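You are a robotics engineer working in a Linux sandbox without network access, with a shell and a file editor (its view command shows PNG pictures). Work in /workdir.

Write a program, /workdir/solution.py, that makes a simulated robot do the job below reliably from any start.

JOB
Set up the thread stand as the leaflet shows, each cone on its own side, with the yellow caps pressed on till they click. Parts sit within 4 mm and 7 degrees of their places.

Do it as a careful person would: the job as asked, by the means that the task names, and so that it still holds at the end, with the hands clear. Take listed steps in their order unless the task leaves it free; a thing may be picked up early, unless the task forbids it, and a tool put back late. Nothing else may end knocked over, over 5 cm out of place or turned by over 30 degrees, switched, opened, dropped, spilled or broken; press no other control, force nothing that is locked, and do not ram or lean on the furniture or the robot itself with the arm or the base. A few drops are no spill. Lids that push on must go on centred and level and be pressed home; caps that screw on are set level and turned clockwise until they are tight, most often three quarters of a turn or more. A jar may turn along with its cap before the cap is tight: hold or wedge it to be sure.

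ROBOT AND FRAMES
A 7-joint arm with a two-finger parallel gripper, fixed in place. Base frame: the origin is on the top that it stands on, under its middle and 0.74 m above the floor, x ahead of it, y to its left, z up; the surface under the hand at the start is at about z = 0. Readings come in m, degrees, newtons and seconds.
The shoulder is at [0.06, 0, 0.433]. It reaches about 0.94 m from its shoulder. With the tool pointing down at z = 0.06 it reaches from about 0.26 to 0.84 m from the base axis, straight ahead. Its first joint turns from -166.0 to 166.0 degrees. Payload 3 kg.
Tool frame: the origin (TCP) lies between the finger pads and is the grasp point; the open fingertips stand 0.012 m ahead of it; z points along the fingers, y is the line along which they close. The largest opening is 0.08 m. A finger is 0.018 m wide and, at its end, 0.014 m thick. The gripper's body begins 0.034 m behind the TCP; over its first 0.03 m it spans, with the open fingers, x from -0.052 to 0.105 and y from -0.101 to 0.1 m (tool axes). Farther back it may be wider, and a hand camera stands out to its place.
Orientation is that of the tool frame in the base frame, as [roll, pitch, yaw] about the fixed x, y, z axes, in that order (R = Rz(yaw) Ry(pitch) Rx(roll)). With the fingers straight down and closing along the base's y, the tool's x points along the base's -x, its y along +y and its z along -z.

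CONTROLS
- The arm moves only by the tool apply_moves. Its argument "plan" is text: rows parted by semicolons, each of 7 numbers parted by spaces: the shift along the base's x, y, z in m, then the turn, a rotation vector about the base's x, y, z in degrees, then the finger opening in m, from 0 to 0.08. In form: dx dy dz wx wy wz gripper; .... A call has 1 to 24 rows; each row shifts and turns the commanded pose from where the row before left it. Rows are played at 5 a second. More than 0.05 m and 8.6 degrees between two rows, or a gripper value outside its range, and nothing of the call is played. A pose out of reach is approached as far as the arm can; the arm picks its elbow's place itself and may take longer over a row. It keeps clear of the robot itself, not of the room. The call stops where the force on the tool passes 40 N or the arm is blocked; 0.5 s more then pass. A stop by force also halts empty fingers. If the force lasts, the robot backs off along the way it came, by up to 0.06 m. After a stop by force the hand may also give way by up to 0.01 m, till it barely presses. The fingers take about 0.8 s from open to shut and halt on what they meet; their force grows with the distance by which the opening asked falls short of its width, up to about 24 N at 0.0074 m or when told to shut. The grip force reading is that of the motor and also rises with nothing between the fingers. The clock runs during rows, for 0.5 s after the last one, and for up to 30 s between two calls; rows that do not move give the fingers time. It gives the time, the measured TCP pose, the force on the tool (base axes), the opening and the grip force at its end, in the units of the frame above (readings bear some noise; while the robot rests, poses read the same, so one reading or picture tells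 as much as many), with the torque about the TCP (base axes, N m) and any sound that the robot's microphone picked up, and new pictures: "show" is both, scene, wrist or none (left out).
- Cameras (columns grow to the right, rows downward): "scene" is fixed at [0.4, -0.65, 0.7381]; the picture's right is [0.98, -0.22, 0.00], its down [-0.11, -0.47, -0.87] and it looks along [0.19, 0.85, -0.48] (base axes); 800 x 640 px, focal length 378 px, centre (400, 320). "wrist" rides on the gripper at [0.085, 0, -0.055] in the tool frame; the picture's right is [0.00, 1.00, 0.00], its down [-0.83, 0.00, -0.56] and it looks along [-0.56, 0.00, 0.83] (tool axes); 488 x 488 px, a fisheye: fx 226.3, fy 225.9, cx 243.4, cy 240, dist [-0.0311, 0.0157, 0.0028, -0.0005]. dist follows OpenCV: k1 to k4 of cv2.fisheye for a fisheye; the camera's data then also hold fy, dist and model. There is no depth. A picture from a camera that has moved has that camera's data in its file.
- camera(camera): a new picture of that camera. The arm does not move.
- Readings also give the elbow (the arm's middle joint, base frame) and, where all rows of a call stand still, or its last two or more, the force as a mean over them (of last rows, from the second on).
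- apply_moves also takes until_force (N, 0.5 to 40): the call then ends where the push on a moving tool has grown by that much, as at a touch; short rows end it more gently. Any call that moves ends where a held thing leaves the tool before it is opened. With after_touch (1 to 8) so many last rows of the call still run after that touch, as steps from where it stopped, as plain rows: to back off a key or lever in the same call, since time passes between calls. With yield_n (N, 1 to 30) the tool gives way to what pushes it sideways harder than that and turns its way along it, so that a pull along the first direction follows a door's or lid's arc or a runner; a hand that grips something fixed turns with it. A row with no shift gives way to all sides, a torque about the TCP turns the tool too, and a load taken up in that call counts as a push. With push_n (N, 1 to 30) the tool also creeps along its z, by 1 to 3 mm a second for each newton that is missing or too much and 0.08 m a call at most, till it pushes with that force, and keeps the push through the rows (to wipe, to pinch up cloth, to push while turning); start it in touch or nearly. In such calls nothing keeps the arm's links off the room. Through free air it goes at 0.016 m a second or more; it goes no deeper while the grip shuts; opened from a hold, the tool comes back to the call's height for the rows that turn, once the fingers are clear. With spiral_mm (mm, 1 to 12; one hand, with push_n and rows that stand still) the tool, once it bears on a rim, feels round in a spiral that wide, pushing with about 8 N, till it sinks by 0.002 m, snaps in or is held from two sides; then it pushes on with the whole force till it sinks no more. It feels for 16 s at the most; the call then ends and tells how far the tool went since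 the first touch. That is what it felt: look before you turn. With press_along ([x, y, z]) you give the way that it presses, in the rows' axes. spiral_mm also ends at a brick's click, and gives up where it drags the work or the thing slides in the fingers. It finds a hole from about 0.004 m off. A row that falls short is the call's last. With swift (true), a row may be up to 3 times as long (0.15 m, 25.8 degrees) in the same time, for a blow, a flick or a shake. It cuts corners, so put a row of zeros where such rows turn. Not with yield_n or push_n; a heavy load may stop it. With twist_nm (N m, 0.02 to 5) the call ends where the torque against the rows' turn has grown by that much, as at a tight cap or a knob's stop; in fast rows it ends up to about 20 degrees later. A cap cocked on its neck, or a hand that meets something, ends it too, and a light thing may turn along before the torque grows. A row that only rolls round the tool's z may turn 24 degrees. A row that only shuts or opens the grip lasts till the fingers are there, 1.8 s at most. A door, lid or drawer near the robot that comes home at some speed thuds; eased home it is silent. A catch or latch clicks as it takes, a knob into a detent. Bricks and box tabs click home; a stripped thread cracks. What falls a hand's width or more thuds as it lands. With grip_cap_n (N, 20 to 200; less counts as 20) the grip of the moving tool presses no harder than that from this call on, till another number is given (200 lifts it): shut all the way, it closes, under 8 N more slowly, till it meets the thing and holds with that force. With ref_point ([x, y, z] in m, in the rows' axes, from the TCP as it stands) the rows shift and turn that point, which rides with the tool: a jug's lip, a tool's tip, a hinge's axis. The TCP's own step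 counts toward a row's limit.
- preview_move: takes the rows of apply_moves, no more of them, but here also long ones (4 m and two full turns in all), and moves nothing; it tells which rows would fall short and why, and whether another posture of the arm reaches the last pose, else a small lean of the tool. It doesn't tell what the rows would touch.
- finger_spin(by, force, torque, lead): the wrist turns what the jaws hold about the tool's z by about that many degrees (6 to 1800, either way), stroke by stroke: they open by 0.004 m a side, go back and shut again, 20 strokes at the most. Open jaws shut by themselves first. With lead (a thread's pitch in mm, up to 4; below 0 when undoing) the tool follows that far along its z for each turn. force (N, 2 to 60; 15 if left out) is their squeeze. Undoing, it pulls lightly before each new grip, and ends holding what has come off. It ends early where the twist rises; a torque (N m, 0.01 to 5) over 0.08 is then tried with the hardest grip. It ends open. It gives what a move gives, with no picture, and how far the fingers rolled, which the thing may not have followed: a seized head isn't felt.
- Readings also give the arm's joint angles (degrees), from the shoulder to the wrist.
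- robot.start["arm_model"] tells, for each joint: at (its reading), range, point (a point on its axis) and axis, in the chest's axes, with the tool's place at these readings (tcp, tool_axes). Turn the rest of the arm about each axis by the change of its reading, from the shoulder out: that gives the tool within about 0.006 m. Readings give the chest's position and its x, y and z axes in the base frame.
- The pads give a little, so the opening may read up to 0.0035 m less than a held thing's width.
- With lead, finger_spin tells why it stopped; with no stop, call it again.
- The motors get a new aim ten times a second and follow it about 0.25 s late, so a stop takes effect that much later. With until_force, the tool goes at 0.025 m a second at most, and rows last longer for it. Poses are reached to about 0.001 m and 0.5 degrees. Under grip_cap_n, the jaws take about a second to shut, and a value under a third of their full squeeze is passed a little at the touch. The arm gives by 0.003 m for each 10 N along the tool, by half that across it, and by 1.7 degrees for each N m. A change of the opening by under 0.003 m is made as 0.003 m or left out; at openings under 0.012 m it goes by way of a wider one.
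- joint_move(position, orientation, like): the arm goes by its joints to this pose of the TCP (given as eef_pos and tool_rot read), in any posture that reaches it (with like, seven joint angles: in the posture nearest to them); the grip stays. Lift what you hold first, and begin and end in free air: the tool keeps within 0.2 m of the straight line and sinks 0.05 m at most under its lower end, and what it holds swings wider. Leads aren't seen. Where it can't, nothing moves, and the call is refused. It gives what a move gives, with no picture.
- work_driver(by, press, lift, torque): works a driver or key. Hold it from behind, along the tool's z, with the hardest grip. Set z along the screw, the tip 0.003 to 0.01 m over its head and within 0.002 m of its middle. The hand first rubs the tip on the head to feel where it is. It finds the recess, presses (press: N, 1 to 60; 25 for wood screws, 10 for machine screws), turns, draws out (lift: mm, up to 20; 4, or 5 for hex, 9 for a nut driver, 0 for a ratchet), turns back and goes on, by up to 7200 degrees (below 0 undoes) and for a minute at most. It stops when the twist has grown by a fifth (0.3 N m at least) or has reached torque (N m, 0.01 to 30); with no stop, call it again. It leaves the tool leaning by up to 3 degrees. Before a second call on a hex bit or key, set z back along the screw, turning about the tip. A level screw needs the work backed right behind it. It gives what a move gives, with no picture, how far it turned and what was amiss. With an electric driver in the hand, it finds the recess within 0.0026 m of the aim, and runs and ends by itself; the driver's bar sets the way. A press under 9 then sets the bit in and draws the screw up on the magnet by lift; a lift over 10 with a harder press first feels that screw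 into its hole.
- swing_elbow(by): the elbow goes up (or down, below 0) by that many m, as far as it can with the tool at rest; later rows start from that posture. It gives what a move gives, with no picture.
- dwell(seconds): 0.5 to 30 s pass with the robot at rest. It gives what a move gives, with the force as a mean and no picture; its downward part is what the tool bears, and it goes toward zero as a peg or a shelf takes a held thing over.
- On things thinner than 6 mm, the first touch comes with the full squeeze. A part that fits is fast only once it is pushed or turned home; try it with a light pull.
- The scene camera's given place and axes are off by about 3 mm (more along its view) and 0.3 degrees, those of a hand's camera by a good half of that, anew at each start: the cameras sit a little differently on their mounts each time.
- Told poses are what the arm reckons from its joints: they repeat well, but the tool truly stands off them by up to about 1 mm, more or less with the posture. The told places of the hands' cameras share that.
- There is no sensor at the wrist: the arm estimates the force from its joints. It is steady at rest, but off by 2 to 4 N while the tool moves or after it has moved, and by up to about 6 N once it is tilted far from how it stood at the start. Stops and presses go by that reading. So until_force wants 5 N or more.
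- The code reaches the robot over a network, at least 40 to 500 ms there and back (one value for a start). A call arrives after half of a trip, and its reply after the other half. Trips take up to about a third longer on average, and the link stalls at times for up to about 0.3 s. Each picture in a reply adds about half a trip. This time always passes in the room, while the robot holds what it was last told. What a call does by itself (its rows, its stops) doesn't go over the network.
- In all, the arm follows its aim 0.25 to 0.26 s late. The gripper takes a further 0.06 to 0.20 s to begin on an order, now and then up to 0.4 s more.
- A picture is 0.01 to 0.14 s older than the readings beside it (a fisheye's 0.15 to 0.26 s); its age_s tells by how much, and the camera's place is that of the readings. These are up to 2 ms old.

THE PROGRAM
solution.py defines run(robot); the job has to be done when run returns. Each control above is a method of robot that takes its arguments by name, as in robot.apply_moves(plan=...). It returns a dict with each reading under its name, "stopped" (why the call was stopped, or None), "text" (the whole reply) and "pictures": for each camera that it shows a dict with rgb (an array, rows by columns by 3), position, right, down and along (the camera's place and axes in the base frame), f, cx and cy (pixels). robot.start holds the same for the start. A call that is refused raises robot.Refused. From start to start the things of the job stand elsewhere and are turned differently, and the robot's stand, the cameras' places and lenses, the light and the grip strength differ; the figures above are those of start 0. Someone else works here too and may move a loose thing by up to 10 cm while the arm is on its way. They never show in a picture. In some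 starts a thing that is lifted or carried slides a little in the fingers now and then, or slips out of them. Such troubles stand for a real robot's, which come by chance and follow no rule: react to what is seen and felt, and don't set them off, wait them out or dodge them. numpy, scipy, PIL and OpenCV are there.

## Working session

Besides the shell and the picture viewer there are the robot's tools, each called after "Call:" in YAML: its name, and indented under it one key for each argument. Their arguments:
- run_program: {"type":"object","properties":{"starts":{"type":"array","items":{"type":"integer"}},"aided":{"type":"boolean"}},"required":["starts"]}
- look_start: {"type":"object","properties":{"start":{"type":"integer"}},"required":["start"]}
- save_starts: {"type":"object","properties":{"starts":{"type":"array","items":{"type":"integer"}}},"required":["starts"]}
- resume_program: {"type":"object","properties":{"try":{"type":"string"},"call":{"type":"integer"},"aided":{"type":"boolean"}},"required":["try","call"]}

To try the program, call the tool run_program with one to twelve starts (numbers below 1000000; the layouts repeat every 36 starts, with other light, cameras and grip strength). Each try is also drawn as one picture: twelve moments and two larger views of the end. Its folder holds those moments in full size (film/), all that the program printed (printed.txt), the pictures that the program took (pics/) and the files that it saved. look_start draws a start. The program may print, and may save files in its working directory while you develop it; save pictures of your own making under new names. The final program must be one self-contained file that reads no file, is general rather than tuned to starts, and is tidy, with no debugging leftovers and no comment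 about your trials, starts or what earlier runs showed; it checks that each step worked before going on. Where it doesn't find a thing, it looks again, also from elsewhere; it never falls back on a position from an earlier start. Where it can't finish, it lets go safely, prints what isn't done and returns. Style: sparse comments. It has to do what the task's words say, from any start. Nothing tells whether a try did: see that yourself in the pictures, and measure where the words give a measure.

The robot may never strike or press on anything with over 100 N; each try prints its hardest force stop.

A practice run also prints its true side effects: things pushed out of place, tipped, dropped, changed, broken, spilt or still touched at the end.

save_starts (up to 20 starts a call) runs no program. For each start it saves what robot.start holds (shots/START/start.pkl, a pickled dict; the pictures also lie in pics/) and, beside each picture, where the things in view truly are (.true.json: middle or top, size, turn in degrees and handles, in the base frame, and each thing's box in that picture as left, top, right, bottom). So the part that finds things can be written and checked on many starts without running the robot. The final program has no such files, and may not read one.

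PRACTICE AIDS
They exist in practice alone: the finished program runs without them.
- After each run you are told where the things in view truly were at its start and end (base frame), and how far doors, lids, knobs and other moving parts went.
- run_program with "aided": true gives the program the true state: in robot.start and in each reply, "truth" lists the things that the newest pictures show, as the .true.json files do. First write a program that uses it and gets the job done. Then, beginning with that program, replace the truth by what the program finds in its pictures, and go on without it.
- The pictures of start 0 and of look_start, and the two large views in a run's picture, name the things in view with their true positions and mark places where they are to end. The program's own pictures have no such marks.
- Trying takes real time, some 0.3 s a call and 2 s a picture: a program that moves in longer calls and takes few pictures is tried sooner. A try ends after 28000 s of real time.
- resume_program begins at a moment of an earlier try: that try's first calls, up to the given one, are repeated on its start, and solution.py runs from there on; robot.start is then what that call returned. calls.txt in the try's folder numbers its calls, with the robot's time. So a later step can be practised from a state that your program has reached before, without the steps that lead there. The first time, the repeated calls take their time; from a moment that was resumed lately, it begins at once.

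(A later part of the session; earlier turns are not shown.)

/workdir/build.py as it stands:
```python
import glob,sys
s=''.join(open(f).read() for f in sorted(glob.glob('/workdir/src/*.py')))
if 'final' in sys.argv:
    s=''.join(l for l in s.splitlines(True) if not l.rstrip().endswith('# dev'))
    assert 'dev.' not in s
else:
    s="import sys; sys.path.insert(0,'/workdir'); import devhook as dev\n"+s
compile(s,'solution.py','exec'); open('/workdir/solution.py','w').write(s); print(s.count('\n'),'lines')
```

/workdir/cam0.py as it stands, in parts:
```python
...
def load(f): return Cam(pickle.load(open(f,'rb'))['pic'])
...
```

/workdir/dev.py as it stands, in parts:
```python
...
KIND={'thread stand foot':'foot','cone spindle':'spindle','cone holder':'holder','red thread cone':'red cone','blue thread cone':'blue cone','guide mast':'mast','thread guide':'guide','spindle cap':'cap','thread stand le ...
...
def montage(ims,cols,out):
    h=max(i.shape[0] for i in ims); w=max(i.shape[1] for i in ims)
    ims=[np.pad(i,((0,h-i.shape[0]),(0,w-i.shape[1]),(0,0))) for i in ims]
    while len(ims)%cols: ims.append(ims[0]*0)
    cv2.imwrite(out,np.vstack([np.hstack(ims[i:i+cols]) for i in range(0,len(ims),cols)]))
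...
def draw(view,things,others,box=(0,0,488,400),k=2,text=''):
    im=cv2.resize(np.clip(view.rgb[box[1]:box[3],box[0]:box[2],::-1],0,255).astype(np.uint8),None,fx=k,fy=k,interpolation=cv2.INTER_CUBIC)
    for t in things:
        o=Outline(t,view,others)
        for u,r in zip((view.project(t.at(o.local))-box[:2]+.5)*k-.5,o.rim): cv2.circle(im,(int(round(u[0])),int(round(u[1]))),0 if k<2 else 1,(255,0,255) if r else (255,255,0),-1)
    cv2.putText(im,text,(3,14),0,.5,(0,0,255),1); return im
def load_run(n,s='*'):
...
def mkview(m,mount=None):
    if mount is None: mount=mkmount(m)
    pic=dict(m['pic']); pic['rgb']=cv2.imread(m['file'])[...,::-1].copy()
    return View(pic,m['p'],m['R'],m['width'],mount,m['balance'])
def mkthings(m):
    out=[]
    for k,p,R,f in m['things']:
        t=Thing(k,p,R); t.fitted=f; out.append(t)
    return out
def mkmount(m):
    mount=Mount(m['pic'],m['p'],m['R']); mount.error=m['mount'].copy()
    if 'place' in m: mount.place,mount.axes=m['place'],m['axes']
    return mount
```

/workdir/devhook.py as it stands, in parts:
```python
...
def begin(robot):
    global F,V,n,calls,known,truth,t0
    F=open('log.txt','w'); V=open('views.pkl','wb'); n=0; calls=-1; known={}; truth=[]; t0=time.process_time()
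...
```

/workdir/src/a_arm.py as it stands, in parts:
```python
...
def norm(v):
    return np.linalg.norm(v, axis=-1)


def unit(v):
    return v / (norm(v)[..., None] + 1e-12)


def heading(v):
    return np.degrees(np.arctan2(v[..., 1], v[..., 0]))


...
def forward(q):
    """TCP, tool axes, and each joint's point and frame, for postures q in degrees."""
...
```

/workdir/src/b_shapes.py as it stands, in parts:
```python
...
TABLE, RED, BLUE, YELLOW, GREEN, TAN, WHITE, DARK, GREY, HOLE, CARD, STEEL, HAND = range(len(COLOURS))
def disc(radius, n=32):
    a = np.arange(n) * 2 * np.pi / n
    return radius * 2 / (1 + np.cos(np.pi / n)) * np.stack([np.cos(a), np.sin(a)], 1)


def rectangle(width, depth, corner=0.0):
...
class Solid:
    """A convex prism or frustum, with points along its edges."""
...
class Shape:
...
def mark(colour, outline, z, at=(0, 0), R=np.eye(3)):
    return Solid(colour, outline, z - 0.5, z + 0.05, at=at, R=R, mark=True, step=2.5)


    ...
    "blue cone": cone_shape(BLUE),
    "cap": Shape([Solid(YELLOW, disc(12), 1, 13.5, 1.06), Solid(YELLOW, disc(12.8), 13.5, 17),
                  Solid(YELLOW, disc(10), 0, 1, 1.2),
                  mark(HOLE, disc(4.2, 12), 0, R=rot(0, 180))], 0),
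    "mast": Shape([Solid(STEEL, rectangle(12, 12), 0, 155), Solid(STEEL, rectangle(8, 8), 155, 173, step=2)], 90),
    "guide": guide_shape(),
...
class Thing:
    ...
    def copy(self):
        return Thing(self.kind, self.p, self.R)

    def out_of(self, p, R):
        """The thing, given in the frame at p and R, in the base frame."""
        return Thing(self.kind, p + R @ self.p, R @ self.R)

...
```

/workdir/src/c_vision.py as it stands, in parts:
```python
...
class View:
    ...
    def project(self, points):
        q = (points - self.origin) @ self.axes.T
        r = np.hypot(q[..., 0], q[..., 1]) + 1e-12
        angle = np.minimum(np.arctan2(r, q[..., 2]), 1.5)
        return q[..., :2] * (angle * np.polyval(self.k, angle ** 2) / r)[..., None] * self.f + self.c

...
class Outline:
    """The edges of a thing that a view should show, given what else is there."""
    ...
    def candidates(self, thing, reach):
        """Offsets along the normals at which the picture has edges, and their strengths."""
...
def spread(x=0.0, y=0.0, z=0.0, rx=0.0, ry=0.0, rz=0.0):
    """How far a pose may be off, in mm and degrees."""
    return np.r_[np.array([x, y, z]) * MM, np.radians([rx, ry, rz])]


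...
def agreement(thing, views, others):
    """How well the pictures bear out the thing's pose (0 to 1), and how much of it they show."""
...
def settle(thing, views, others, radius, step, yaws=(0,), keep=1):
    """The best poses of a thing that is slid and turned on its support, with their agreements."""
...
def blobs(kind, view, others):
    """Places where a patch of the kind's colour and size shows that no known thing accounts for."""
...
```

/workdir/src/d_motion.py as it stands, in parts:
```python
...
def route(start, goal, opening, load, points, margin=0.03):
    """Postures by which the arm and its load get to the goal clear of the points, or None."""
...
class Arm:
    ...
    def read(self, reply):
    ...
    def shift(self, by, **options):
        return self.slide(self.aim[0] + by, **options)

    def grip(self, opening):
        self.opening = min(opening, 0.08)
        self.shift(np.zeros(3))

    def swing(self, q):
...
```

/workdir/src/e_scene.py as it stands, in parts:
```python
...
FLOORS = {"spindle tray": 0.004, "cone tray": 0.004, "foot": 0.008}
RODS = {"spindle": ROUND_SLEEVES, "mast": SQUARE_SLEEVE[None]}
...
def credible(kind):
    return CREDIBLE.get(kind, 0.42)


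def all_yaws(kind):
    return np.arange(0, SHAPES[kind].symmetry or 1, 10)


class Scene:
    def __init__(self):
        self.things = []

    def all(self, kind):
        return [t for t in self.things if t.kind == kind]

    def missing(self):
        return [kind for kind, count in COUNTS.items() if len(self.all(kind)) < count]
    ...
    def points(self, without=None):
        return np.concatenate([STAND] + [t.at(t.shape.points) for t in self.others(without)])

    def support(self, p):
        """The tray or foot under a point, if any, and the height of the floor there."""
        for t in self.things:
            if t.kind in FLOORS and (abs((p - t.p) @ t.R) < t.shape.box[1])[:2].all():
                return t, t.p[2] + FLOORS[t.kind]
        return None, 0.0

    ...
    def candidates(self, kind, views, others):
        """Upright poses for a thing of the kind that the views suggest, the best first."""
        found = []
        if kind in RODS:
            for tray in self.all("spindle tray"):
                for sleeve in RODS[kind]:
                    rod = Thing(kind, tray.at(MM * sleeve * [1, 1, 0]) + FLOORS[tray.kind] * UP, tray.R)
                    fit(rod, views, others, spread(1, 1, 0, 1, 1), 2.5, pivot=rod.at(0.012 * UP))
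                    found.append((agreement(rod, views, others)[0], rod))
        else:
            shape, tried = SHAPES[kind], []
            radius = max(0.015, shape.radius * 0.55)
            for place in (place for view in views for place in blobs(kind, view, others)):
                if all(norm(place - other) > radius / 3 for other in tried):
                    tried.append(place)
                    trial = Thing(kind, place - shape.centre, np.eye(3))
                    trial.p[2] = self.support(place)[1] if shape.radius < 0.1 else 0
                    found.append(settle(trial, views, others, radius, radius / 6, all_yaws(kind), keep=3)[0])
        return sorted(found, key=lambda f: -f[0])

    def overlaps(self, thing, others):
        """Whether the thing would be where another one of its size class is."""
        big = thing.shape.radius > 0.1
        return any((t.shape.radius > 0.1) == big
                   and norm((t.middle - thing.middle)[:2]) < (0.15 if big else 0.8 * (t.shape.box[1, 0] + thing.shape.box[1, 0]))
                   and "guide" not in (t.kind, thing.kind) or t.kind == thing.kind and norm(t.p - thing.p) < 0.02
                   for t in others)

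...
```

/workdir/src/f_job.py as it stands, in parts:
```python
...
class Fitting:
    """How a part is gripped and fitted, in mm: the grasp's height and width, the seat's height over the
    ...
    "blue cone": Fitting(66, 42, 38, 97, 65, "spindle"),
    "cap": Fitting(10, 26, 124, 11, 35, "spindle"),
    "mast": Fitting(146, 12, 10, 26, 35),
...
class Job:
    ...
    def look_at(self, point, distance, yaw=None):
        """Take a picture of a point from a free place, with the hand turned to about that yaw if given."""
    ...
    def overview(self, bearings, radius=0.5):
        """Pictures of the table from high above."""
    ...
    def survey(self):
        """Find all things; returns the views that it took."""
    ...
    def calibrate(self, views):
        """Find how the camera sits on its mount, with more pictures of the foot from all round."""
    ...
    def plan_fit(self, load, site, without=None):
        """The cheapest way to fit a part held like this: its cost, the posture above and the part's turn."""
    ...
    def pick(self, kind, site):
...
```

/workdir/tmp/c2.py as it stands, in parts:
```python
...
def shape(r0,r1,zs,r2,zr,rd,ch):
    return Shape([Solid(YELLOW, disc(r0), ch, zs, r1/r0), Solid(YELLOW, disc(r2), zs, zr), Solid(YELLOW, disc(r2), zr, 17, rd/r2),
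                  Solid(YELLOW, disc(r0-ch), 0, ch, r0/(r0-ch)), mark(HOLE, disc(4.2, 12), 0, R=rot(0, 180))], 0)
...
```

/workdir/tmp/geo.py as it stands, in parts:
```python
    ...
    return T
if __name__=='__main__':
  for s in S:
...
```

```bash
cd /workdir && python3 - <<'E'
import re
s=open('src/b_shapes.py').read()
a=s.index('    "cap": Shape('); b=s.index('    "mast": Shape(')
s=s[:a]+'''    "cap": Shape([Solid(YELLOW, disc(12.9), 1.4, 13.8), Solid(YELLOW, disc(12.9), 13.8, 15.8),
                  Solid(YELLOW, disc(12.9), 15.8, 17, 0.55), Solid(YELLOW, disc(11.4), 0, 1.4, 12.9 / 11.4),
                  mark(HOLE, disc(4.5, 12), 0, R=rot(0, 180))], 0),
'''+s[b:]
open('src/b_shapes.py','w').write(s)
E
cat > tmp/c3.py <<'E'
exec(open('/workdir/dev.py').read())
from collections import defaultdict
E=defaultdict(list)
for n,s in ((12,0),(12,1),(12,2),(12,22),(12,26),(11,17),(11,3)):
    for m in load_run(n,s).values():
        if not m['mount'].any(): continue
        things=mkthings(m); v=None
        for t in m['truth']:
            k=KIND[t['name']]; c=np.array(t['centre']); d=norm(c-m['p'])
            if t['tilt']<=0 and d<0.2 and k not in('leaflet','cone tray','spindle tray'):
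                mine=[x for x in things if x.kind==k and norm(x.middle-c)<.006]
                held=m['load'] is not None and m['load'][0]==k and not mine
                if not mine and not held: continue
                v=v or mkview(m); v.carried=[Thing(*m['load']).out_of(m['p'],m['R'])] if m['load'] and not held else []
                th=Thing(k,c,rot(2,t['yaw'])); th.p+=c-th.middle
                if not held: th.p[2]=mine[0].p[2]
                oth=[x for x in things if x not in mine]
                if agreement(th,[v],oth)[1]<.3: continue
                fit(th,[v],oth,spread(2,2,0.1,rz=2*bool(th.shape.symmetry)),3,pivot=th.middle)
                away=unit((c-v.origin)*[1,1,0]); e=(th.middle-c)*1000
                E[k,'held' if held else 'fitted' if mine[0].fitted else 'loose'].append((e@away,e@np.cross(UP,away),agreement(th,[v],oth)[0]))
for k,e in sorted(E.items()): e=np.array(e); print(k,len(e),'away %.2f+-%.2f side %.2f+-%.2f agree %.2f min %.2f'%(e[:,0].mean(),e[:,0].std(),e[:,1].mean(),e[:,1].std(),e[:,2].mean(),e[:,2].min()))
E
time python3 tmp/c3.py
```

```text
('blue cone', 'fitted') 86 away -0.18+-1.03 side 0.11+-0.50 agree 0.78 min 0.61
('blue cone', 'held') 13 away 0.20+-0.58 side -0.13+-0.41 agree 0.75 min 0.70
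('blue cone', 'loose') 37 away 0.03+-0.34 side -0.03+-0.51 agree 0.82 min 0.73
('cap', 'fitted') 66 away -1.26+-0.85 side 0.04+-0.33 agree 0.86 min 0.66
('cap', 'held') 16 away -0.47+-0.79 side 0.01+-0.27 agree 0.86 min 0.59
('cap', 'loose') 135 away -0.06+-0.48 side 0.16+-0.55 agree 0.87 min 0.58
('foot', 'loose') 144 away 0.50+-1.02 side -0.32+-0.90 agree 0.69 min 0.58
('guide', 'held') 5 away -0.55+-0.77 side 0.16+-0.65 agree 0.62 min 0.55
('guide', 'loose') 87 away -0.16+-0.47 side 0.03+-0.51 agree 0.61 min 0.34
('holder', 'fitted') 174 away -0.12+-0.70 side -0.06+-0.45 agree 0.71 min 0.21
('holder', 'held') 30 away 0.06+-0.47 side -0.09+-0.32 agree 0.65 min 0.53
('holder', 'loose') 106 away -0.09+-0.77 side 0.18+-0.45 agree 0.67 min 0.42
('mast', 'fitted') 20 away -0.92+-0.62 side 0.02+-0.45 agree 0.51 min 0.19
('mast', 'held') 10 away -0.20+-0.38 side 0.36+-0.37 agree 0.70 min 0.48
('mast', 'loose') 104 away -0.41+-0.87 side 0.05+-0.51 agree 0.58 min 0.35
('red cone', 'fitted') 79 away -0.27+-0.61 side -0.08+-0.43 agree 0.83 min 0.69
('red cone', 'held') 10 away -0.08+-0.44 side 0.07+-0.34 agree 0.76 min 0.66
('red cone', 'loose') 19 away -0.19+-0.34 side -0.28+-0.52 agree 0.86 min 0.70
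('spindle', 'fitted') 204 away -0.02+-0.67 side 0.05+-0.53 agree 0.44 min 0.15
('spindle', 'held') 24 away 0.42+-0.94 side -0.05+-0.39 agree 0.55 min 0.32
('spindle', 'loose') 60 away 0.08+-0.71 side 0.03+-0.44 agree 0.54 min 0.34
real	0m45.152s
user	0m39.981s
sys	0m2.878s
```

```bash
cd /workdir && python3 - <<'E'
s=open('src/e_scene.py').read()
old=s[s.index("        found = []\n        if kind in RODS:"):s.index("    def overlaps")]
new='''        if kind in RODS:
            found = [f for tray in self.all("spindle tray") for f in in_sleeves(kind, tray, views, others)]
            return sorted(found, key=lambda f: -f[0])
        shape, tried, found = SHAPES[kind], [], []
        radius = max(0.015, shape.radius * 0.55)
        for place in (place for view in views for place in blobs(kind, view, others)):
            if all(norm(place - other) > radius / 3 for other in tried):
                tried.append(place)
                trial = Thing(kind, place - shape.centre, np.eye(3))
                trial.p[2] = self.support(place)[1] if shape.radius < 0.1 else 0
                score, pose = settle(trial, views, others, radius, radius / 6, all_yaws(kind), keep=3)[0]
                if kind == "spindle tray" and score > credible(kind):
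                    pose = max((pose, Thing(kind, pose.p, rot(2, 180) @ pose.R)),
                               key=lambda tray: sum(f[0] for rod in RODS for f in in_sleeves(rod, tray, views, others)))
                found.append((score, pose))
        return sorted(found, key=lambda f: -f[0])

'''
s=s.replace(old,new)
s=s.replace('''class Scene:''','''def in_sleeves(kind, tray, views, others):
    """Poses of rods that would stand in the tray's sleeves, with their agreements."""
    found = []
    for sleeve in RODS[kind]:
        rod = Thing(kind, tray.at(MM * sleeve * [1, 1, 0]) + FLOORS[tray.kind] * UP, tray.R)
        fit(rod, views, others, spread(1, 1, 0, 1, 1), 2.5, pivot=rod.at(0.012 * UP))
        found.append((agreement(rod, views, others)[0], rod))
    return found


class Scene:''')
open('src/e_scene.py','w').write(s)
s=open('src/f_job.py').read()
s=s.replace('"cap": Fitting(10, 26, 124, 11, 35, "spindle")','"cap": Fitting(10, 26, 123, 12, 35, "spindle")')
open('src/f_job.py','w').write(s)
E
cat > tmp/exp_drop.py <<'E'

def run(robot):
    dev.begin(robot)
    job=Job(robot); arm=job.arm; rng=np.random.default_rng(int(abs(arm.q).sum()*100))
    job.calibrate(job.survey())
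    for kind,site in [("spindle","left"),("mast","back"),("holder","left"),("red cone","left"),("cap","left"),("guide","back"),("spindle","left"),("holder","left"),("blue cone","left"),("cap","left")]:
        try:
            job.pick(kind,site)
            cost,posture,yaw=job.plan_fit(job.load,site)
            path=[arm.q]+route(arm.q,posture,arm.width,job.load,job.scene.points())
            P=[forward(q)[0] for q in path]; L=np.r_[0,np.cumsum([norm(a-b) for a,b in zip(P,P[1:])])]
            u=rng.uniform(0.05,0.9)*L[-1]; i=np.searchsorted(L,u)-1; q=path[i]+(path[i+1]-path[i])*(u-L[i])/(L[i+1]-L[i])
            for w in path[1:i+1]+[q]: arm.swing(w)
            d=unit(P[i+1]-P[i])*0.03; w=arm.width
            rows=['%.4f %.4f %.4f 0 0 0 %.4f'%(*d,g) for g in (w+0.008,w+0.008,w+0.008)]
            at=arm.p.copy(); arm.read(robot.apply_moves(plan='; '.join(rows))); arm.aim=(arm.p,arm.R)
            job.load=None; arm.grip(0.08); arm.shift(0.05*UP)
            dev.log('DROP',kind,np.round(at,3).tolist())
            p=(at+2*d)*[1,1,0]
            for yaw in (0,90): job.look_at(p,0.3,heading(p)+yaw+180*(norm(p)<0.35))
        except Trouble as t:
            dev.log('TROUBLE',t); job.load=None; arm.grip(0.08); arm.shift(0.05*UP)
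    job.overview((-80,-40,0,40,80),0.42)
E
python3 build.py && cat tmp/exp_drop.py >> solution.py
```

```text
1413 lines
```

Call:
run_program:
  starts: [4,5,8,9]
  aided: true

```text
start 4: the program ran to its end; ended at 340 s after 190 calls; force stops 0; side effects: none; picture: runs/014_start4/film.png
truly, at the start (base frame, m): thread stand foot middle [0.258, -0.414, 0.018], turned -114.0 degrees; cone spindle middle [0.36, -0.063, 0.067], turned -92.0 degrees; cone holder middle [0.245, -0.079, 0.018], turned -92.0 degrees; red thread cone middle [0.344, -0.726, 0.044], turned -83.0 degrees; cone spindle middle [0.358, -0.133, 0.067], turned -92.0 degrees; cone holder middle [0.241, -0.179, 0.018], turned -92.0 degrees; blue thread cone middle [0.331, -0.617, 0.044], turned -83.0 degrees; guide mast middle [0.355, -0.203, 0.091], turned -92.0 degrees; thread guide middle [0.211, -0.687, 0.013], turned -83.0 degrees; spindle cap middle [0.254, -0.606, 0.013], turned -83.0 degrees; spindle cap middle [0.272, -0.755, 0.013], turned -83.0 degrees; spindle tray middle [0.288, -0.13, 0.014], turned -92.0 degrees; thread cone tray middle [0.268, -0.68, 0.007], turned -83.0 degrees; thread stand leaflet middle [0.555, -0.432, 0.133], turned -88.0 degrees
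truly, at the end (base frame, m): thread stand foot middle [0.258, -0.414, 0.018], turned -114.0 degrees; cone spindle middle [0.353, -0.269, 0.015], turned -119.0 degrees; cone holder middle [0.313, -0.256, 0.027], turned -118.0 degrees; red thread cone middle [0.281, -0.672, 0.044], turned -83.0 degrees; cone spindle middle [0.297, -0.345, 0.016], turned -24.0 degrees; cone holder middle [0.285, -0.292, 0.02], turned -128.0 degrees; blue thread cone middle [0.313, -0.51, 0.028], turned 172.0 degrees; guide mast middle [0.389, -0.377, 0.006], turned -139.0 degrees; thread guide middle [0.319, -0.52, 0.009], turned -116.0 degrees; spindle cap middle [0.142, -0.432, 0.009], turned 142.0 degrees; spindle cap middle [0.272, -0.755, 0.013], turned -83.0 degrees

start 5: the program ran to its end; ended at 326 s after 182 calls; force stops 0; side effects: none; picture: runs/014_start5/film.png
truly, at the start (base frame, m): thread stand foot middle [0.291, 0.388, 0.018], turned -97.0 degrees; cone spindle middle [0.354, 0.714, 0.067], turned -93.0 degrees; cone holder middle [0.238, 0.7, 0.018], turned -93.0 degrees; red thread cone middle [0.356, 0.064, 0.044], turned -96.0 degrees; cone spindle middle [0.35, 0.644, 0.067], turned -93.0 degrees; cone holder middle [0.233, 0.601, 0.018], turned -93.0 degrees; blue thread cone middle [0.366, 0.174, 0.044], turned -96.0 degrees; guide mast middle [0.346, 0.574, 0.091], turned -93.0 degrees; thread guide middle [0.234, 0.131, 0.013], turned -96.0 degrees; spindle cap middle [0.294, 0.201, 0.013], turned -96.0 degrees; spindle cap middle [0.279, 0.052, 0.013], turned -96.0 degrees; thread cone tray middle [0.291, 0.126, 0.007], turned -96.0 degrees; thread stand leaflet middle [0.555, 0.39, 0.133], turned -90.0 degrees
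truly, at the end (base frame, m): thread stand foot middle [0.291, 0.388, 0.018], turned -97.0 degrees; cone spindle middle [0.293, 0.717, 0.014], turned -149.0 degrees; cone holder middle [0.24, 0.707, 0.018], turned -94.0 degrees; red thread cone middle [0.368, 0.057, 0.044], turned -93.0 degrees; cone spindle middle [0.311, 0.466, 0.016], turned 85.0 degrees; cone holder middle [0.268, 0.519, 0.021], turned -105.0 degrees; blue thread cone middle [0.36, 0.278, 0.04], turned -94.0 degrees; guide mast middle [0.349, 0.563, 0.033], turned -94.0 degrees; thread guide middle [0.372, 0.311, 0.007], turned 162.0 degrees; spindle cap middle [0.254, 0.396, 0.019], turned -108.0 degrees; spindle cap middle [0.279, 0.051, 0.013], turned -96.0 degrees

start 8: the program ran to its end; ended at 386 s after 202 calls; force stops 0; side effects: none; picture: runs/014_start8/film.png
truly, at the start (base frame, m): thread stand foot middle [0.508, 0.158, 0.018], turned -3.0 degrees; cone spindle middle [0.188, 0.277, 0.067], turned -1.0 degrees; cone holder middle [0.205, 0.162, 0.018], turned -1.0 degrees; red thread cone middle [0.841, 0.234, 0.044], turned -13.0 degrees; cone spindle middle [0.258, 0.275, 0.067], turned -1.0 degrees; cone holder middle [0.305, 0.159, 0.018], turned -1.0 degrees; blue thread cone middle [0.734, 0.259, 0.044], turned -13.0 degrees; guide mast middle [0.328, 0.274, 0.091], turned -1.0 degrees; thread guide middle [0.758, 0.122, 0.013], turned -13.0 degrees; spindle cap middle [0.697, 0.19, 0.013], turned -13.0 degrees; spindle cap middle [0.843, 0.156, 0.013], turned -13.0 degrees; spindle tray middle [0.256, 0.205, 0.014], turned -1.0 degrees; thread stand leaflet middle [0.481, 0.459, 0.133], turned 0.0 degrees
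truly, at the end (base frame, m): thread stand foot middle [0.508, 0.158, 0.018], turned -3.0 degrees; cone spindle middle [0.312, 0.224, 0.01], turned 45.0 degrees; cone holder middle [0.288, 0.198, 0.018], turned -1.0 degrees; red thread cone middle [0.673, 0.112, 0.031], turned -171.0 degrees; cone spindle middle [0.333, 0.31, 0.018], turned -49.0 degrees; cone holder middle [0.329, 0.157, 0.018], turned -9.0 degrees; blue thread cone middle [0.389, 0.188, 0.022], turned -177.0 degrees; guide mast middle [0.426, 0.248, 0.087], turned -2.0 degrees; thread guide middle [0.709, 0.153, 0.016], turned -33.0 degrees; spindle cap middle [0.486, 0.155, 0.019], turned 145.0 degrees; spindle cap middle [0.655, 0.23, 0.009], turned -64.0 degrees

start 9: the program ran to its end; ended at 350 s after 189 calls; force stops 0; side effects: none; picture: runs/014_start9/film.png
truly, at the start (base frame, m): thread stand foot middle [0.561, 0.165, 0.018], turned 67.0 degrees; cone spindle middle [0.236, 0.022, 0.067], turned 46.0 degrees; cone holder middle [0.333, -0.043, 0.018], turned 46.0 degrees; red thread cone middle [0.706, 0.462, 0.044], turned 42.0 degrees; cone spindle middle [0.284, 0.073, 0.067], turned 46.0 degrees; cone holder middle [0.402, 0.03, 0.018], turned 46.0 degrees; blue thread cone middle [0.624, 0.388, 0.044], turned 42.0 degrees; guide mast middle [0.333, 0.124, 0.091], turned 46.0 degrees; thread guide middle [0.751, 0.331, 0.013], turned 42.0 degrees; spindle cap middle [0.66, 0.319, 0.013], turned 42.0 degrees; spindle cap middle [0.771, 0.42, 0.013], turned 42.0 degrees; thread stand leaflet middle [0.333, 0.409, 0.133], turned 45.0 degrees; spindle tray middle [0.335, 0.025, 0.014], turned 46.0 degrees; thread cone tray middle [0.712,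 0.374, 0.007], turned 42.0 degrees
truly, at the end (base frame, m): thread stand foot middle [0.561, 0.165, 0.018], turned 67.0 degrees; cone spindle middle [0.535, -0.01, 0.006], turned -136.0 degrees; cone holder middle [0.416, 0.027, 0.02], turned 58.0 degrees; red thread cone middle [0.766, 0.245, 0.033], turned -137.0 degrees; cone spindle middle [0.405, -0.009, 0.01], turned -81.0 degrees; cone holder middle [0.523, 0.064, 0.022], turned 48.0 degrees; blue thread cone middle [0.628, 0.046, 0.022], turned 143.0 degrees; guide mast middle [0.617, 0.141, 0.016], turned -98.0 degrees; thread guide middle [0.765, 0.175, 0.024], turned 30.0 degrees
```

```bash
cd /workdir && cat > tmp/d1.py <<'E'
exec(open('/workdir/dev.py').read())
import re
def drops(n,s):
    R=load_run(n,s); out=[]
    for l in open(f'/workdir/runs/{n:03d}_start{s}/log.txt'):
        if 'DROP' in l:
            c=int(l.split()[1][1:]); kind=re.search(r'DROP (.*) \[',l).group(1); at=np.array(eval(l[l.index('['):]))
            ms=[m for m in R.values() if m['call']>c][:2]; before=[m for m in R.values() if m['call']<c][-1]
            cand=[t for m in ms for t in m['truth'] if KIND[t['name']]==kind and not any(KIND[b['name']]==kind and norm(np.array(b['centre'])-t['centre'])<.004 and norm(np.array(b['centre'])-before['p'])>.09 for b in before['truth'])]
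            t=min(cand,key=lambda t:norm((np.array(t['centre'])-at)[:2])) if cand else None
            out.append((kind,at,ms,t))
    return out
if __name__=='__main__':
  for s in (4,5,8,9):
    ims=[]
    for kind,at,ms,t in drops(14,s):
        print(s,kind,at[2],t and (t['centre'],t['tilt'],'dist %.2f'%norm((np.array(t['centre'])-at)[:2])))
        ims.append(draw(mkview(ms[0]),[],[],(60,20,428,330),1,kind))
    montage(ims,5,f'/workdir/tmp/d{s}.png')
E
python3 tmp/d1.py; grep -h TROUBLE runs/014*/log.txt; python3 -c "
import pickle;f=open('/workdir/runs/014_start4/views.pkl','rb')
while True:
    try: m=pickle.load(f)
    except: break
print(m['truth'][0])"
```

```text
4 spindle 0.258 ([0.354, -0.268, 0.016], 81, 'dist 0.04')
4 mast 0.208 ([0.389, -0.377, 0.006], 90, 'dist 0.08')
4 holder 0.175 ([0.288, -0.293, 0.02], 12, 'dist 0.02')
4 cap 0.164 ([0.142, -0.432, 0.009], 180, 'dist 0.14')
4 guide 0.264 ([0.316, -0.518, 0.009], 0, 'dist 0.04')
4 spindle 0.178 ([0.298, -0.345, 0.016], 90, 'dist 0.09')
4 holder 0.154 ([0.313, -0.256, 0.027], 4, 'dist 0.01')
4 blue cone 0.25 ([0.313, -0.51, 0.028], 95, 'dist 0.08')
5 spindle 0.244 ([0.35, 0.644, 0.067], 0, 'dist 0.03')
5 mast 0.213 ([0.347, 0.475, 0.097], 0, 'dist 0.00')
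5 holder 0.19 ([0.268, 0.517, 0.022], 18, 'dist 0.01')
5 cap 0.116 ([0.254, 0.396, 0.019], 0, 'dist 0.04')
5 guide 0.221 ([0.372, 0.311, 0.007], 172, 'dist 0.04')
5 spindle 0.158 ([0.321, 0.554, 0.067], 0, 'dist 0.00')
5 blue cone 0.154 ([0.36, 0.278, 0.04], 0, 'dist 0.02')
8 spindle 0.343 ([0.333, 0.31, 0.018], 83, 'dist 0.07')
8 mast 0.208 ([0.426, 0.248, 0.087], 0, 'dist 0.00')
8 holder 0.107 ([0.342, 0.169, 0.024], 13, 'dist 0.00')
8 red cone 0.224 ([0.672, 0.112, 0.031], 104, 'dist 0.13')
8 cap 0.152 ([0.655, 0.23, 0.009], 0, 'dist 0.05')
8 guide 0.124 ([0.709, 0.153, 0.016], 7, 'dist 0.03')
8 spindle 0.157 ([0.334, 0.214, 0.016], 84, 'dist 0.07')
8 holder 0.115 ([0.288, 0.198, 0.018], 0, 'dist 0.00')
8 blue cone 0.26 ([0.389, 0.188, 0.022], 95, 'dist 0.14')
8 cap 0.171 ([0.486, 0.155, 0.019], 0, 'dist 0.04')
9 spindle 0.193 ([0.535, -0.009, 0.006], 90, 'dist 0.11')
9 mast 0.215 ([0.617, 0.141, 0.016], 90, 'dist 0.13')
9 holder 0.169 ([0.522, 0.065, 0.023], 19, 'dist 0.02')
9 red cone 0.21 ([0.688, 0.355, 0.026], 95, 'dist 0.08')
9 guide 0.12 ([0.733, 0.285, 0.013], 0, 'dist 0.04')
9 spindle 0.154 ([0.404, -0.006, 0.01], 90, 'dist 0.13')
9 holder 0.162 ([0.416, 0.027, 0.02], 137, 'dist 0.09')
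9 blue cone 0.252 ([0.603, 0.146, 0.062], 0, 'dist 0.02')
9 cap 0.172 ([0.651, 0.108, 0.009], 180, 'dist 0.08')
 170.7 c90 TROUBLE the red cone has been moved
 321.4 c178 TROUBLE the cap can't be gripped where it is
 160.1 c83 TROUBLE the red cone didn't come along
 267.5 c145 TROUBLE the hand met something on its way to the holder
 308.2 c170 TROUBLE the hand met something on its way to the cap
 185.5 c92 TROUBLE the cap has been moved
{'name': 'thread stand foot', 'centre': [0.258, -0.414, 0.018], 'size': [0.2, 0.12, 0.036], 'yaw': -114.0, 'tilt': 0, 'foot_top_z': [0.0, 0.036]}
```

View /workdir/tmp/d9.png

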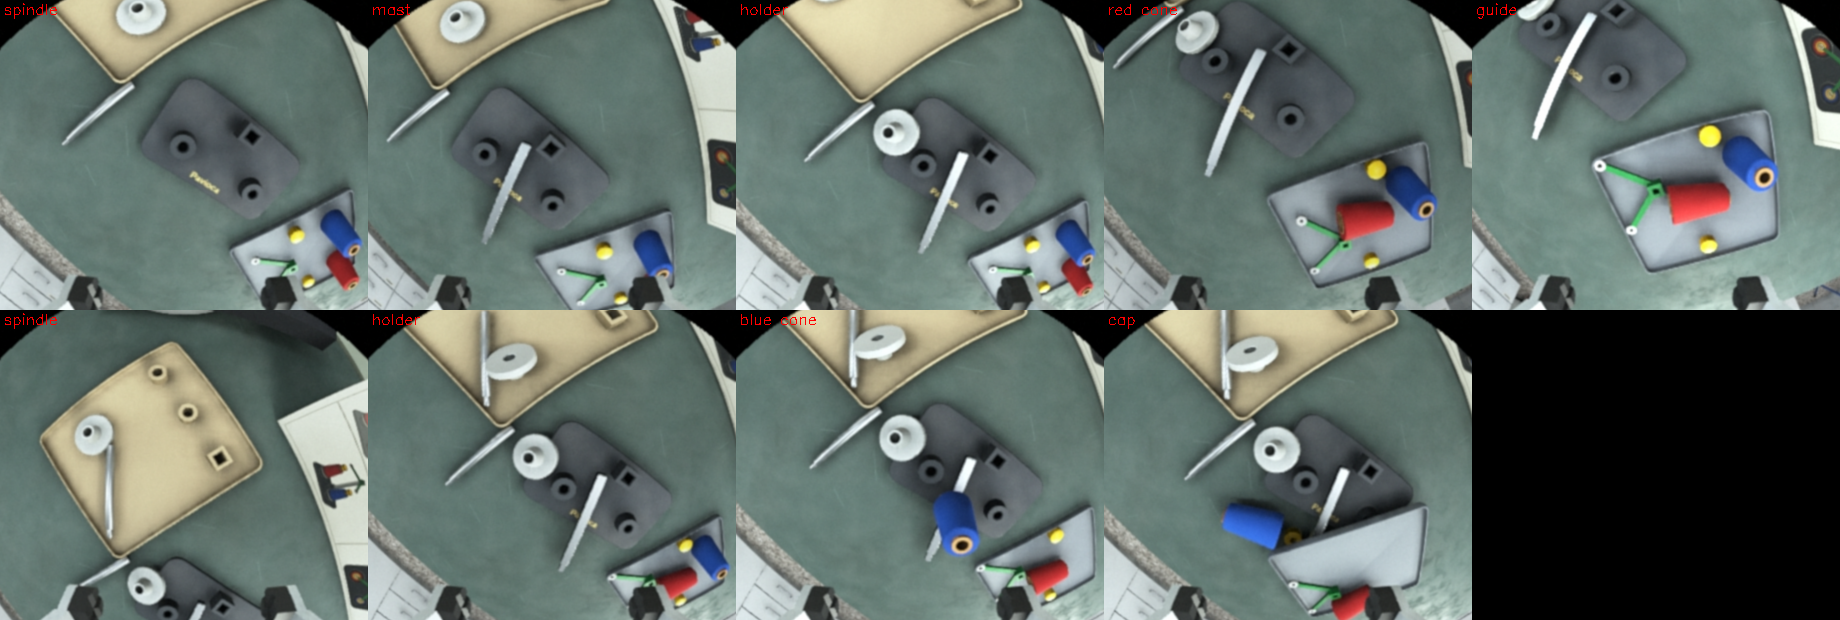

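```bash
cd /workdir && tail -42 runs/014_start9/log.txt | grep -v -E "travel" | cut -c1-150 | head -40; python3 -c "
import cv2,numpy as np
a=[cv2.imread(f'/workdir/tmp/d{s}.png') for s in (4,5,8)]
t=lambda im,i:im[310*(i//5):310*(i//5+1),368*(i%5):368*(i%5+1)]
cv2.imwrite('/workdir/tmp/a.png',np.vstack([np.hstack([t(a[0],i) for i in (0,1,5,7)]),np.hstack([t(a[1],i) for i in (0,1,4,5)]),np.hstack([t(a[2],i) for i in (0,1,3,6)])]))"
```

```text
 308.1 c167    aim cap 0.00 err  -0.3  -0.3  -0.5 lean 0.0/0
 311.7 c169    MOVED cone spindle [0.405, -0.009, 0.01] -81.0 -> [0.535, -0.01, 0.006] -136.0 tilt 90 tcp [0.62  0.336 0.018]
 311.7 c169    MOVED cone spindle [0.535, -0.01, 0.006] -136.0 -> [0.405, -0.009, 0.01] -81.0 tilt 90 tcp [0.62  0.336 0.018]
 311.7 c169 -- view 54 tcp [0.62  0.336 0.018] cpu 27
 311.7 c169    between cap 0.87 err  -0.4  -0.6  -0.5 lean 0.0/0
 317.5 c170 gripped 0.0282 in tool [ 0.6  0.2 13.9]
 322.3 c173    SOUND heard: thud
 325.0 c175 DROP cap [0.572, 0.135, 0.172]
 329.1 c177    MOVED spindle cap [0.621, 0.336, 0.013] 10.0 -> [0.651, 0.108, 0.009] -126.0 tilt 180 tcp [0.54  0.081 0.227]
 329.1 c177    MOVED spindle cap [0.771, 0.42, 0.013] 42.0 -> [0.782, 0.272, 0.015] 41.0 tilt 8 tcp [0.54  0.081 0.227]
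 329.1 c177    MOVED thread guide [0.733, 0.285, 0.013] 42.0 -> [0.765, 0.175, 0.024] 30.0 tilt 8 tcp [0.54  0.081 0.227]
 329.1 c177    MOVED red thread cone [0.701, 0.363, 0.026] 30.0 -> [0.766, 0.245, 0.033] -137.0 tilt 93 tcp [0.54  0.081 0.227]
 329.1 c177    MOVED cone spindle [0.405, -0.009, 0.01] -81.0 -> [0.535, -0.01, 0.006] -136.0 tilt 90 tcp [0.54  0.081 0.227]
 329.1 c177    MOVED cone spindle [0.535, -0.01, 0.006] -136.0 -> [0.405, -0.009, 0.01] -81.0 tilt 90 tcp [0.54  0.081 0.227]
 329.1 c177    MOVED blue thread cone [0.603, 0.146, 0.062] 8.0 -> [0.628, 0.046, 0.022] 143.0 tilt 95 tcp [0.54  0.081 0.227]
 329.1 c177    MOVED thread cone tray [0.712, 0.374, 0.007] 42.0 -> [0.699, 0.229, 0.023] 30.0 tilt 8 tcp [0.54  0.081 0.227]
 329.1 c177 -- view 55 tcp [0.54  0.081 0.227] cpu 27
 333.1 c179    MOVED cone spindle [0.405, -0.009, 0.01] -81.0 -> [0.535, -0.01, 0.006] -136.0 tilt 90 tcp [0.56  0.067 0.227]
 333.1 c179    MOVED cone spindle [0.535, -0.01, 0.006] -136.0 -> [0.405, -0.009, 0.01] -81.0 tilt 90 tcp [0.56  0.067 0.227]
 333.1 c179 -- view 56 tcp [0.56  0.067 0.227] cpu 27
 337.2 c181    MOVED cone spindle [0.405, -0.009, 0.01] -81.0 -> [0.535, -0.01, 0.006] -136.0 tilt 90 tcp [0.133 0.414 0.48 ]
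 337.2 c181    MOVED cone spindle [0.535, -0.01, 0.006] -136.0 -> [0.405, -0.009, 0.01] -81.0 tilt 90 tcp [0.133 0.414 0.48 ]
 337.2 c181 -- view 57 tcp [0.133 0.414 0.48 ] cpu 27
 340.3 c183    MOVED cone spindle [0.405, -0.009, 0.01] -81.0 -> [0.535, -0.01, 0.006] -136.0 tilt 90 tcp [0.382 0.27  0.48 ]
 340.3 c183    MOVED cone spindle [0.535, -0.01, 0.006] -136.0 -> [0.405, -0.009, 0.01] -81.0 tilt 90 tcp [0.382 0.27  0.48 ]
 340.3 c183 -- view 58 tcp [0.382 0.27  0.48 ] cpu 28
 343.4 c185    MOVED cone spindle [0.405, -0.009, 0.01] -81.0 -> [0.535, -0.01, 0.006] -136.0 tilt 90 tcp [ 0.48 -0.    0.48]
 343.4 c185    MOVED cone spindle [0.535, -0.01, 0.006] -136.0 -> [0.405, -0.009, 0.01] -81.0 tilt 90 tcp [ 0.48 -0.    0.48]
 343.4 c185 -- view 59 tcp [ 0.48 -0.    0.48] cpu 28
 346.6 c187    MOVED cone spindle [0.405, -0.009, 0.01] -81.0 -> [0.535, -0.01, 0.006] -136.0 tilt 90 tcp [ 0.382 -0.27   0.48 ]
 346.6 c187    MOVED cone spindle [0.535, -0.01, 0.006] -136.0 -> [0.405, -0.009, 0.01] -81.0 tilt 90 tcp [ 0.382 -0.27   0.48 ]
 346.6 c187 -- view 60 tcp [ 0.382 -0.27   0.48 ] cpu 28
 349.7 c189    MOVED cone spindle [0.405, -0.009, 0.01] -81.0 -> [0.535, -0.01, 0.006] -136.0 tilt 90 tcp [ 0.133 -0.414  0.48 ]
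 349.7 c189    MOVED cone spindle [0.535, -0.01, 0.006] -136.0 -> [0.405, -0.009, 0.01] -81.0 tilt 90 tcp [ 0.133 -0.414  0.48 ]
 349.7 c189 -- view 61 tcp [ 0.133 -0.414  0.48 ] cpu 28
```

View /workdir/tmp/a.png

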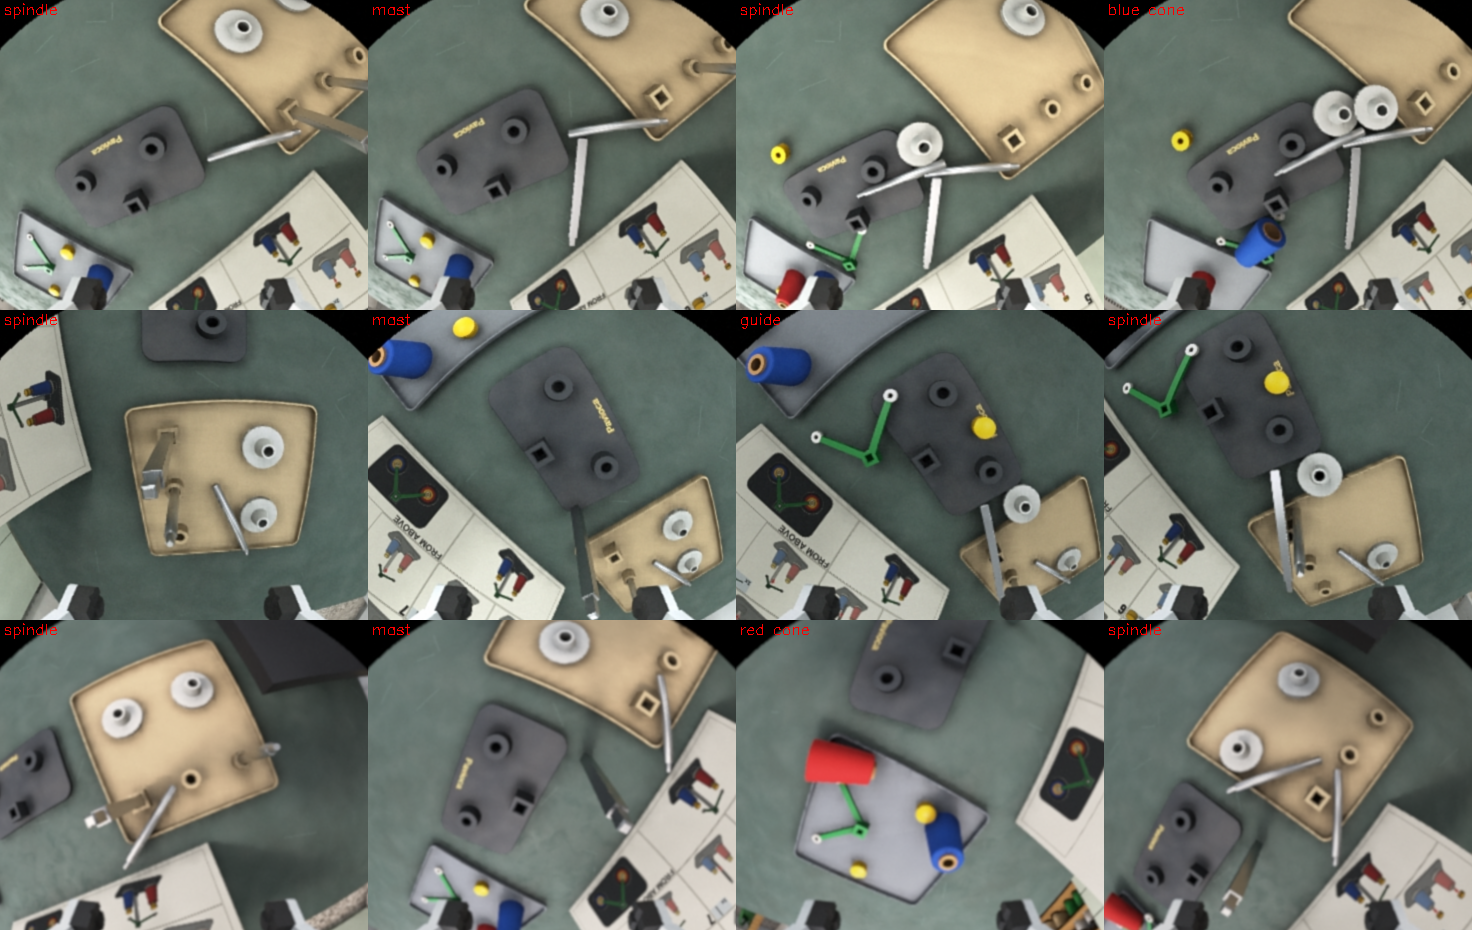

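```bash
cd /workdir
cat > tmp/c4.py <<'E'
exec(open('/workdir/dev.py').read())
data=[]
for n,s in ((12,0),(12,1),(12,2),(12,22),(12,26),(11,17),(14,4),(14,5),(14,8),(14,9)):
    R=load_run(n,s); ms=list(R.values()); i0=[i for i,m in enumerate(ms) if m['mount'].any()][0]; mount=mkmount(ms[i0])
    for m in ms[i0-4:i0]+(ms[i0+4:i0+6] if n<14 else []):
        t=[t for t in m['truth'] if t['name']=='thread stand foot']
        if t: data.append((mkview(m,mount),t[0],[x for x in mkthings(m) if x.kind!='foot']))
print(len(data))
def shape(w,d,c,z0,z1,r,zr,rh,sq,zq,qh):
    RS=ROUND_SOCKETS
    return Shape([Solid(DARK, rectangle(w,d,c), z0, z1, step=6)]+[Solid(DARK, disc(r, 24), z1, zr, at=s[:2]) for s in RS]+[mark(HOLE, disc(rh, 20), zr, s[:2]) for s in RS]
        + [Solid(DARK, rectangle(sq, sq), z1, zq, at=SQUARE_SOCKET[:2]), mark(HOLE, rectangle(qh, qh), zq, SQUARE_SOCKET[:2])], 360)
def score(par,show=False):
    SHAPES['foot']=shape(*par); out=[]; errs=[]
    for v,t,oth in data:
        c=np.array(t['centre'])*[1,1,0]; th=Thing('foot',c,rot(2,t['yaw'])); fit(th,[v],oth,spread(3,3,0.1,rz=1),3)
        o=Outline(th,v,oth); uv,off,st=o.candidates(th,2); e=(st*np.exp(-.5*(off/.6)**2)).max(1); out.append((e*o.weight).sum()/(o.weight).sum())
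        away=unit((c-v.origin)*[1,1,0]); e=(th.p-c)*1000; errs.append((e@away,e@np.cross(UP,away),agreement(th,[v],oth)[0]))
    errs=np.array(errs)
    if show: print(np.round(par,2),round(np.mean(out),3),errs.mean(0).round(2),errs.std(0).round(2),flush=True)
    return np.mean(out)
par=np.array([200,120,20,0,8,15,28,6.8,24,36,13.]); score(par,True)
par=np.array([200,120,20,2,10,15,28,6.8,24,36,13.]); best=score(par,True)
for it in range(2):
    for i,st in ((4,1),(3,1),(0,1),(1,1),(2,2),(5,.5),(6,1),(7,.4),(8,1),(9,1),(10,.6)):
        for d in (1,-1):
            while True:
                q=par.copy(); q[i]+=d*st/(1+it)
                if q[3]<0: break
                s=score(q)
                if s>best+.001: par,best=q,s
                else: break
    score(par,True)
E
time python3 tmp/c4.py
```

```text
52
[200.  120.   20.    0.    8.   15.   28.    6.8  24.   36.   13. ] 0.352 [0.28 0.11 0.68] [0.76 0.73 0.05]
[200.  120.   20.    2.   10.   15.   28.    6.8  24.   36.   13. ] 0.334 [0.05 0.09 0.66] [0.7  0.62 0.06]
[199.  121.   18.    2.    8.   15.   27.    6.4  25.   37.   12.4] 0.383 [0.26 0.15 0.68] [0.6  0.56 0.05]
[199.  121.   18.    2.    8.   15.   26.5   6.4  25.   37.   12.4] 0.387 [0.37 0.17 0.68] [0.64 0.57 0.05]
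real	0m59.812s
user	0m56.243s
sys	0m0.628s
```

```bash
cd /workdir && cat > tmp/c5.py <<'E'
exec(open('/workdir/dev.py').read())
ims=[]
for n,s,j in ((14,9,-3),(12,26,5),(12,2,5),(14,4,-1)):
    R=load_run(n,s); ms=list(R.values()); i0=[i for i,m in enumerate(ms) if m['mount'].any()][0]; mount=mkmount(ms[i0]); m=ms[i0+j]
    v=mkview(m,mount); t=[t for t in m['truth'] if t['name']=='thread stand foot'][0]; th=Thing('foot',np.array(t['centre'])*[1,1,0],rot(2,t['yaw']))
    v.rgb=255*(v.rgb/160).clip(0,1)**.8
    uv=v.project(th.at(th.shape.corners)); c=((uv.min(0)+uv.max(0))/2).astype(int).clip(130,350); b=(c[0]-130,c[1]-100,c[0]+130,c[1]+100)
    ims.append(draw(v,[th] if s in(9,2) else [],[],b,3.4,str(s)))
montage(ims,2,'/workdir/tmp/a.png')
E
python3 tmp/c5.py
```

```text
(no output)
```

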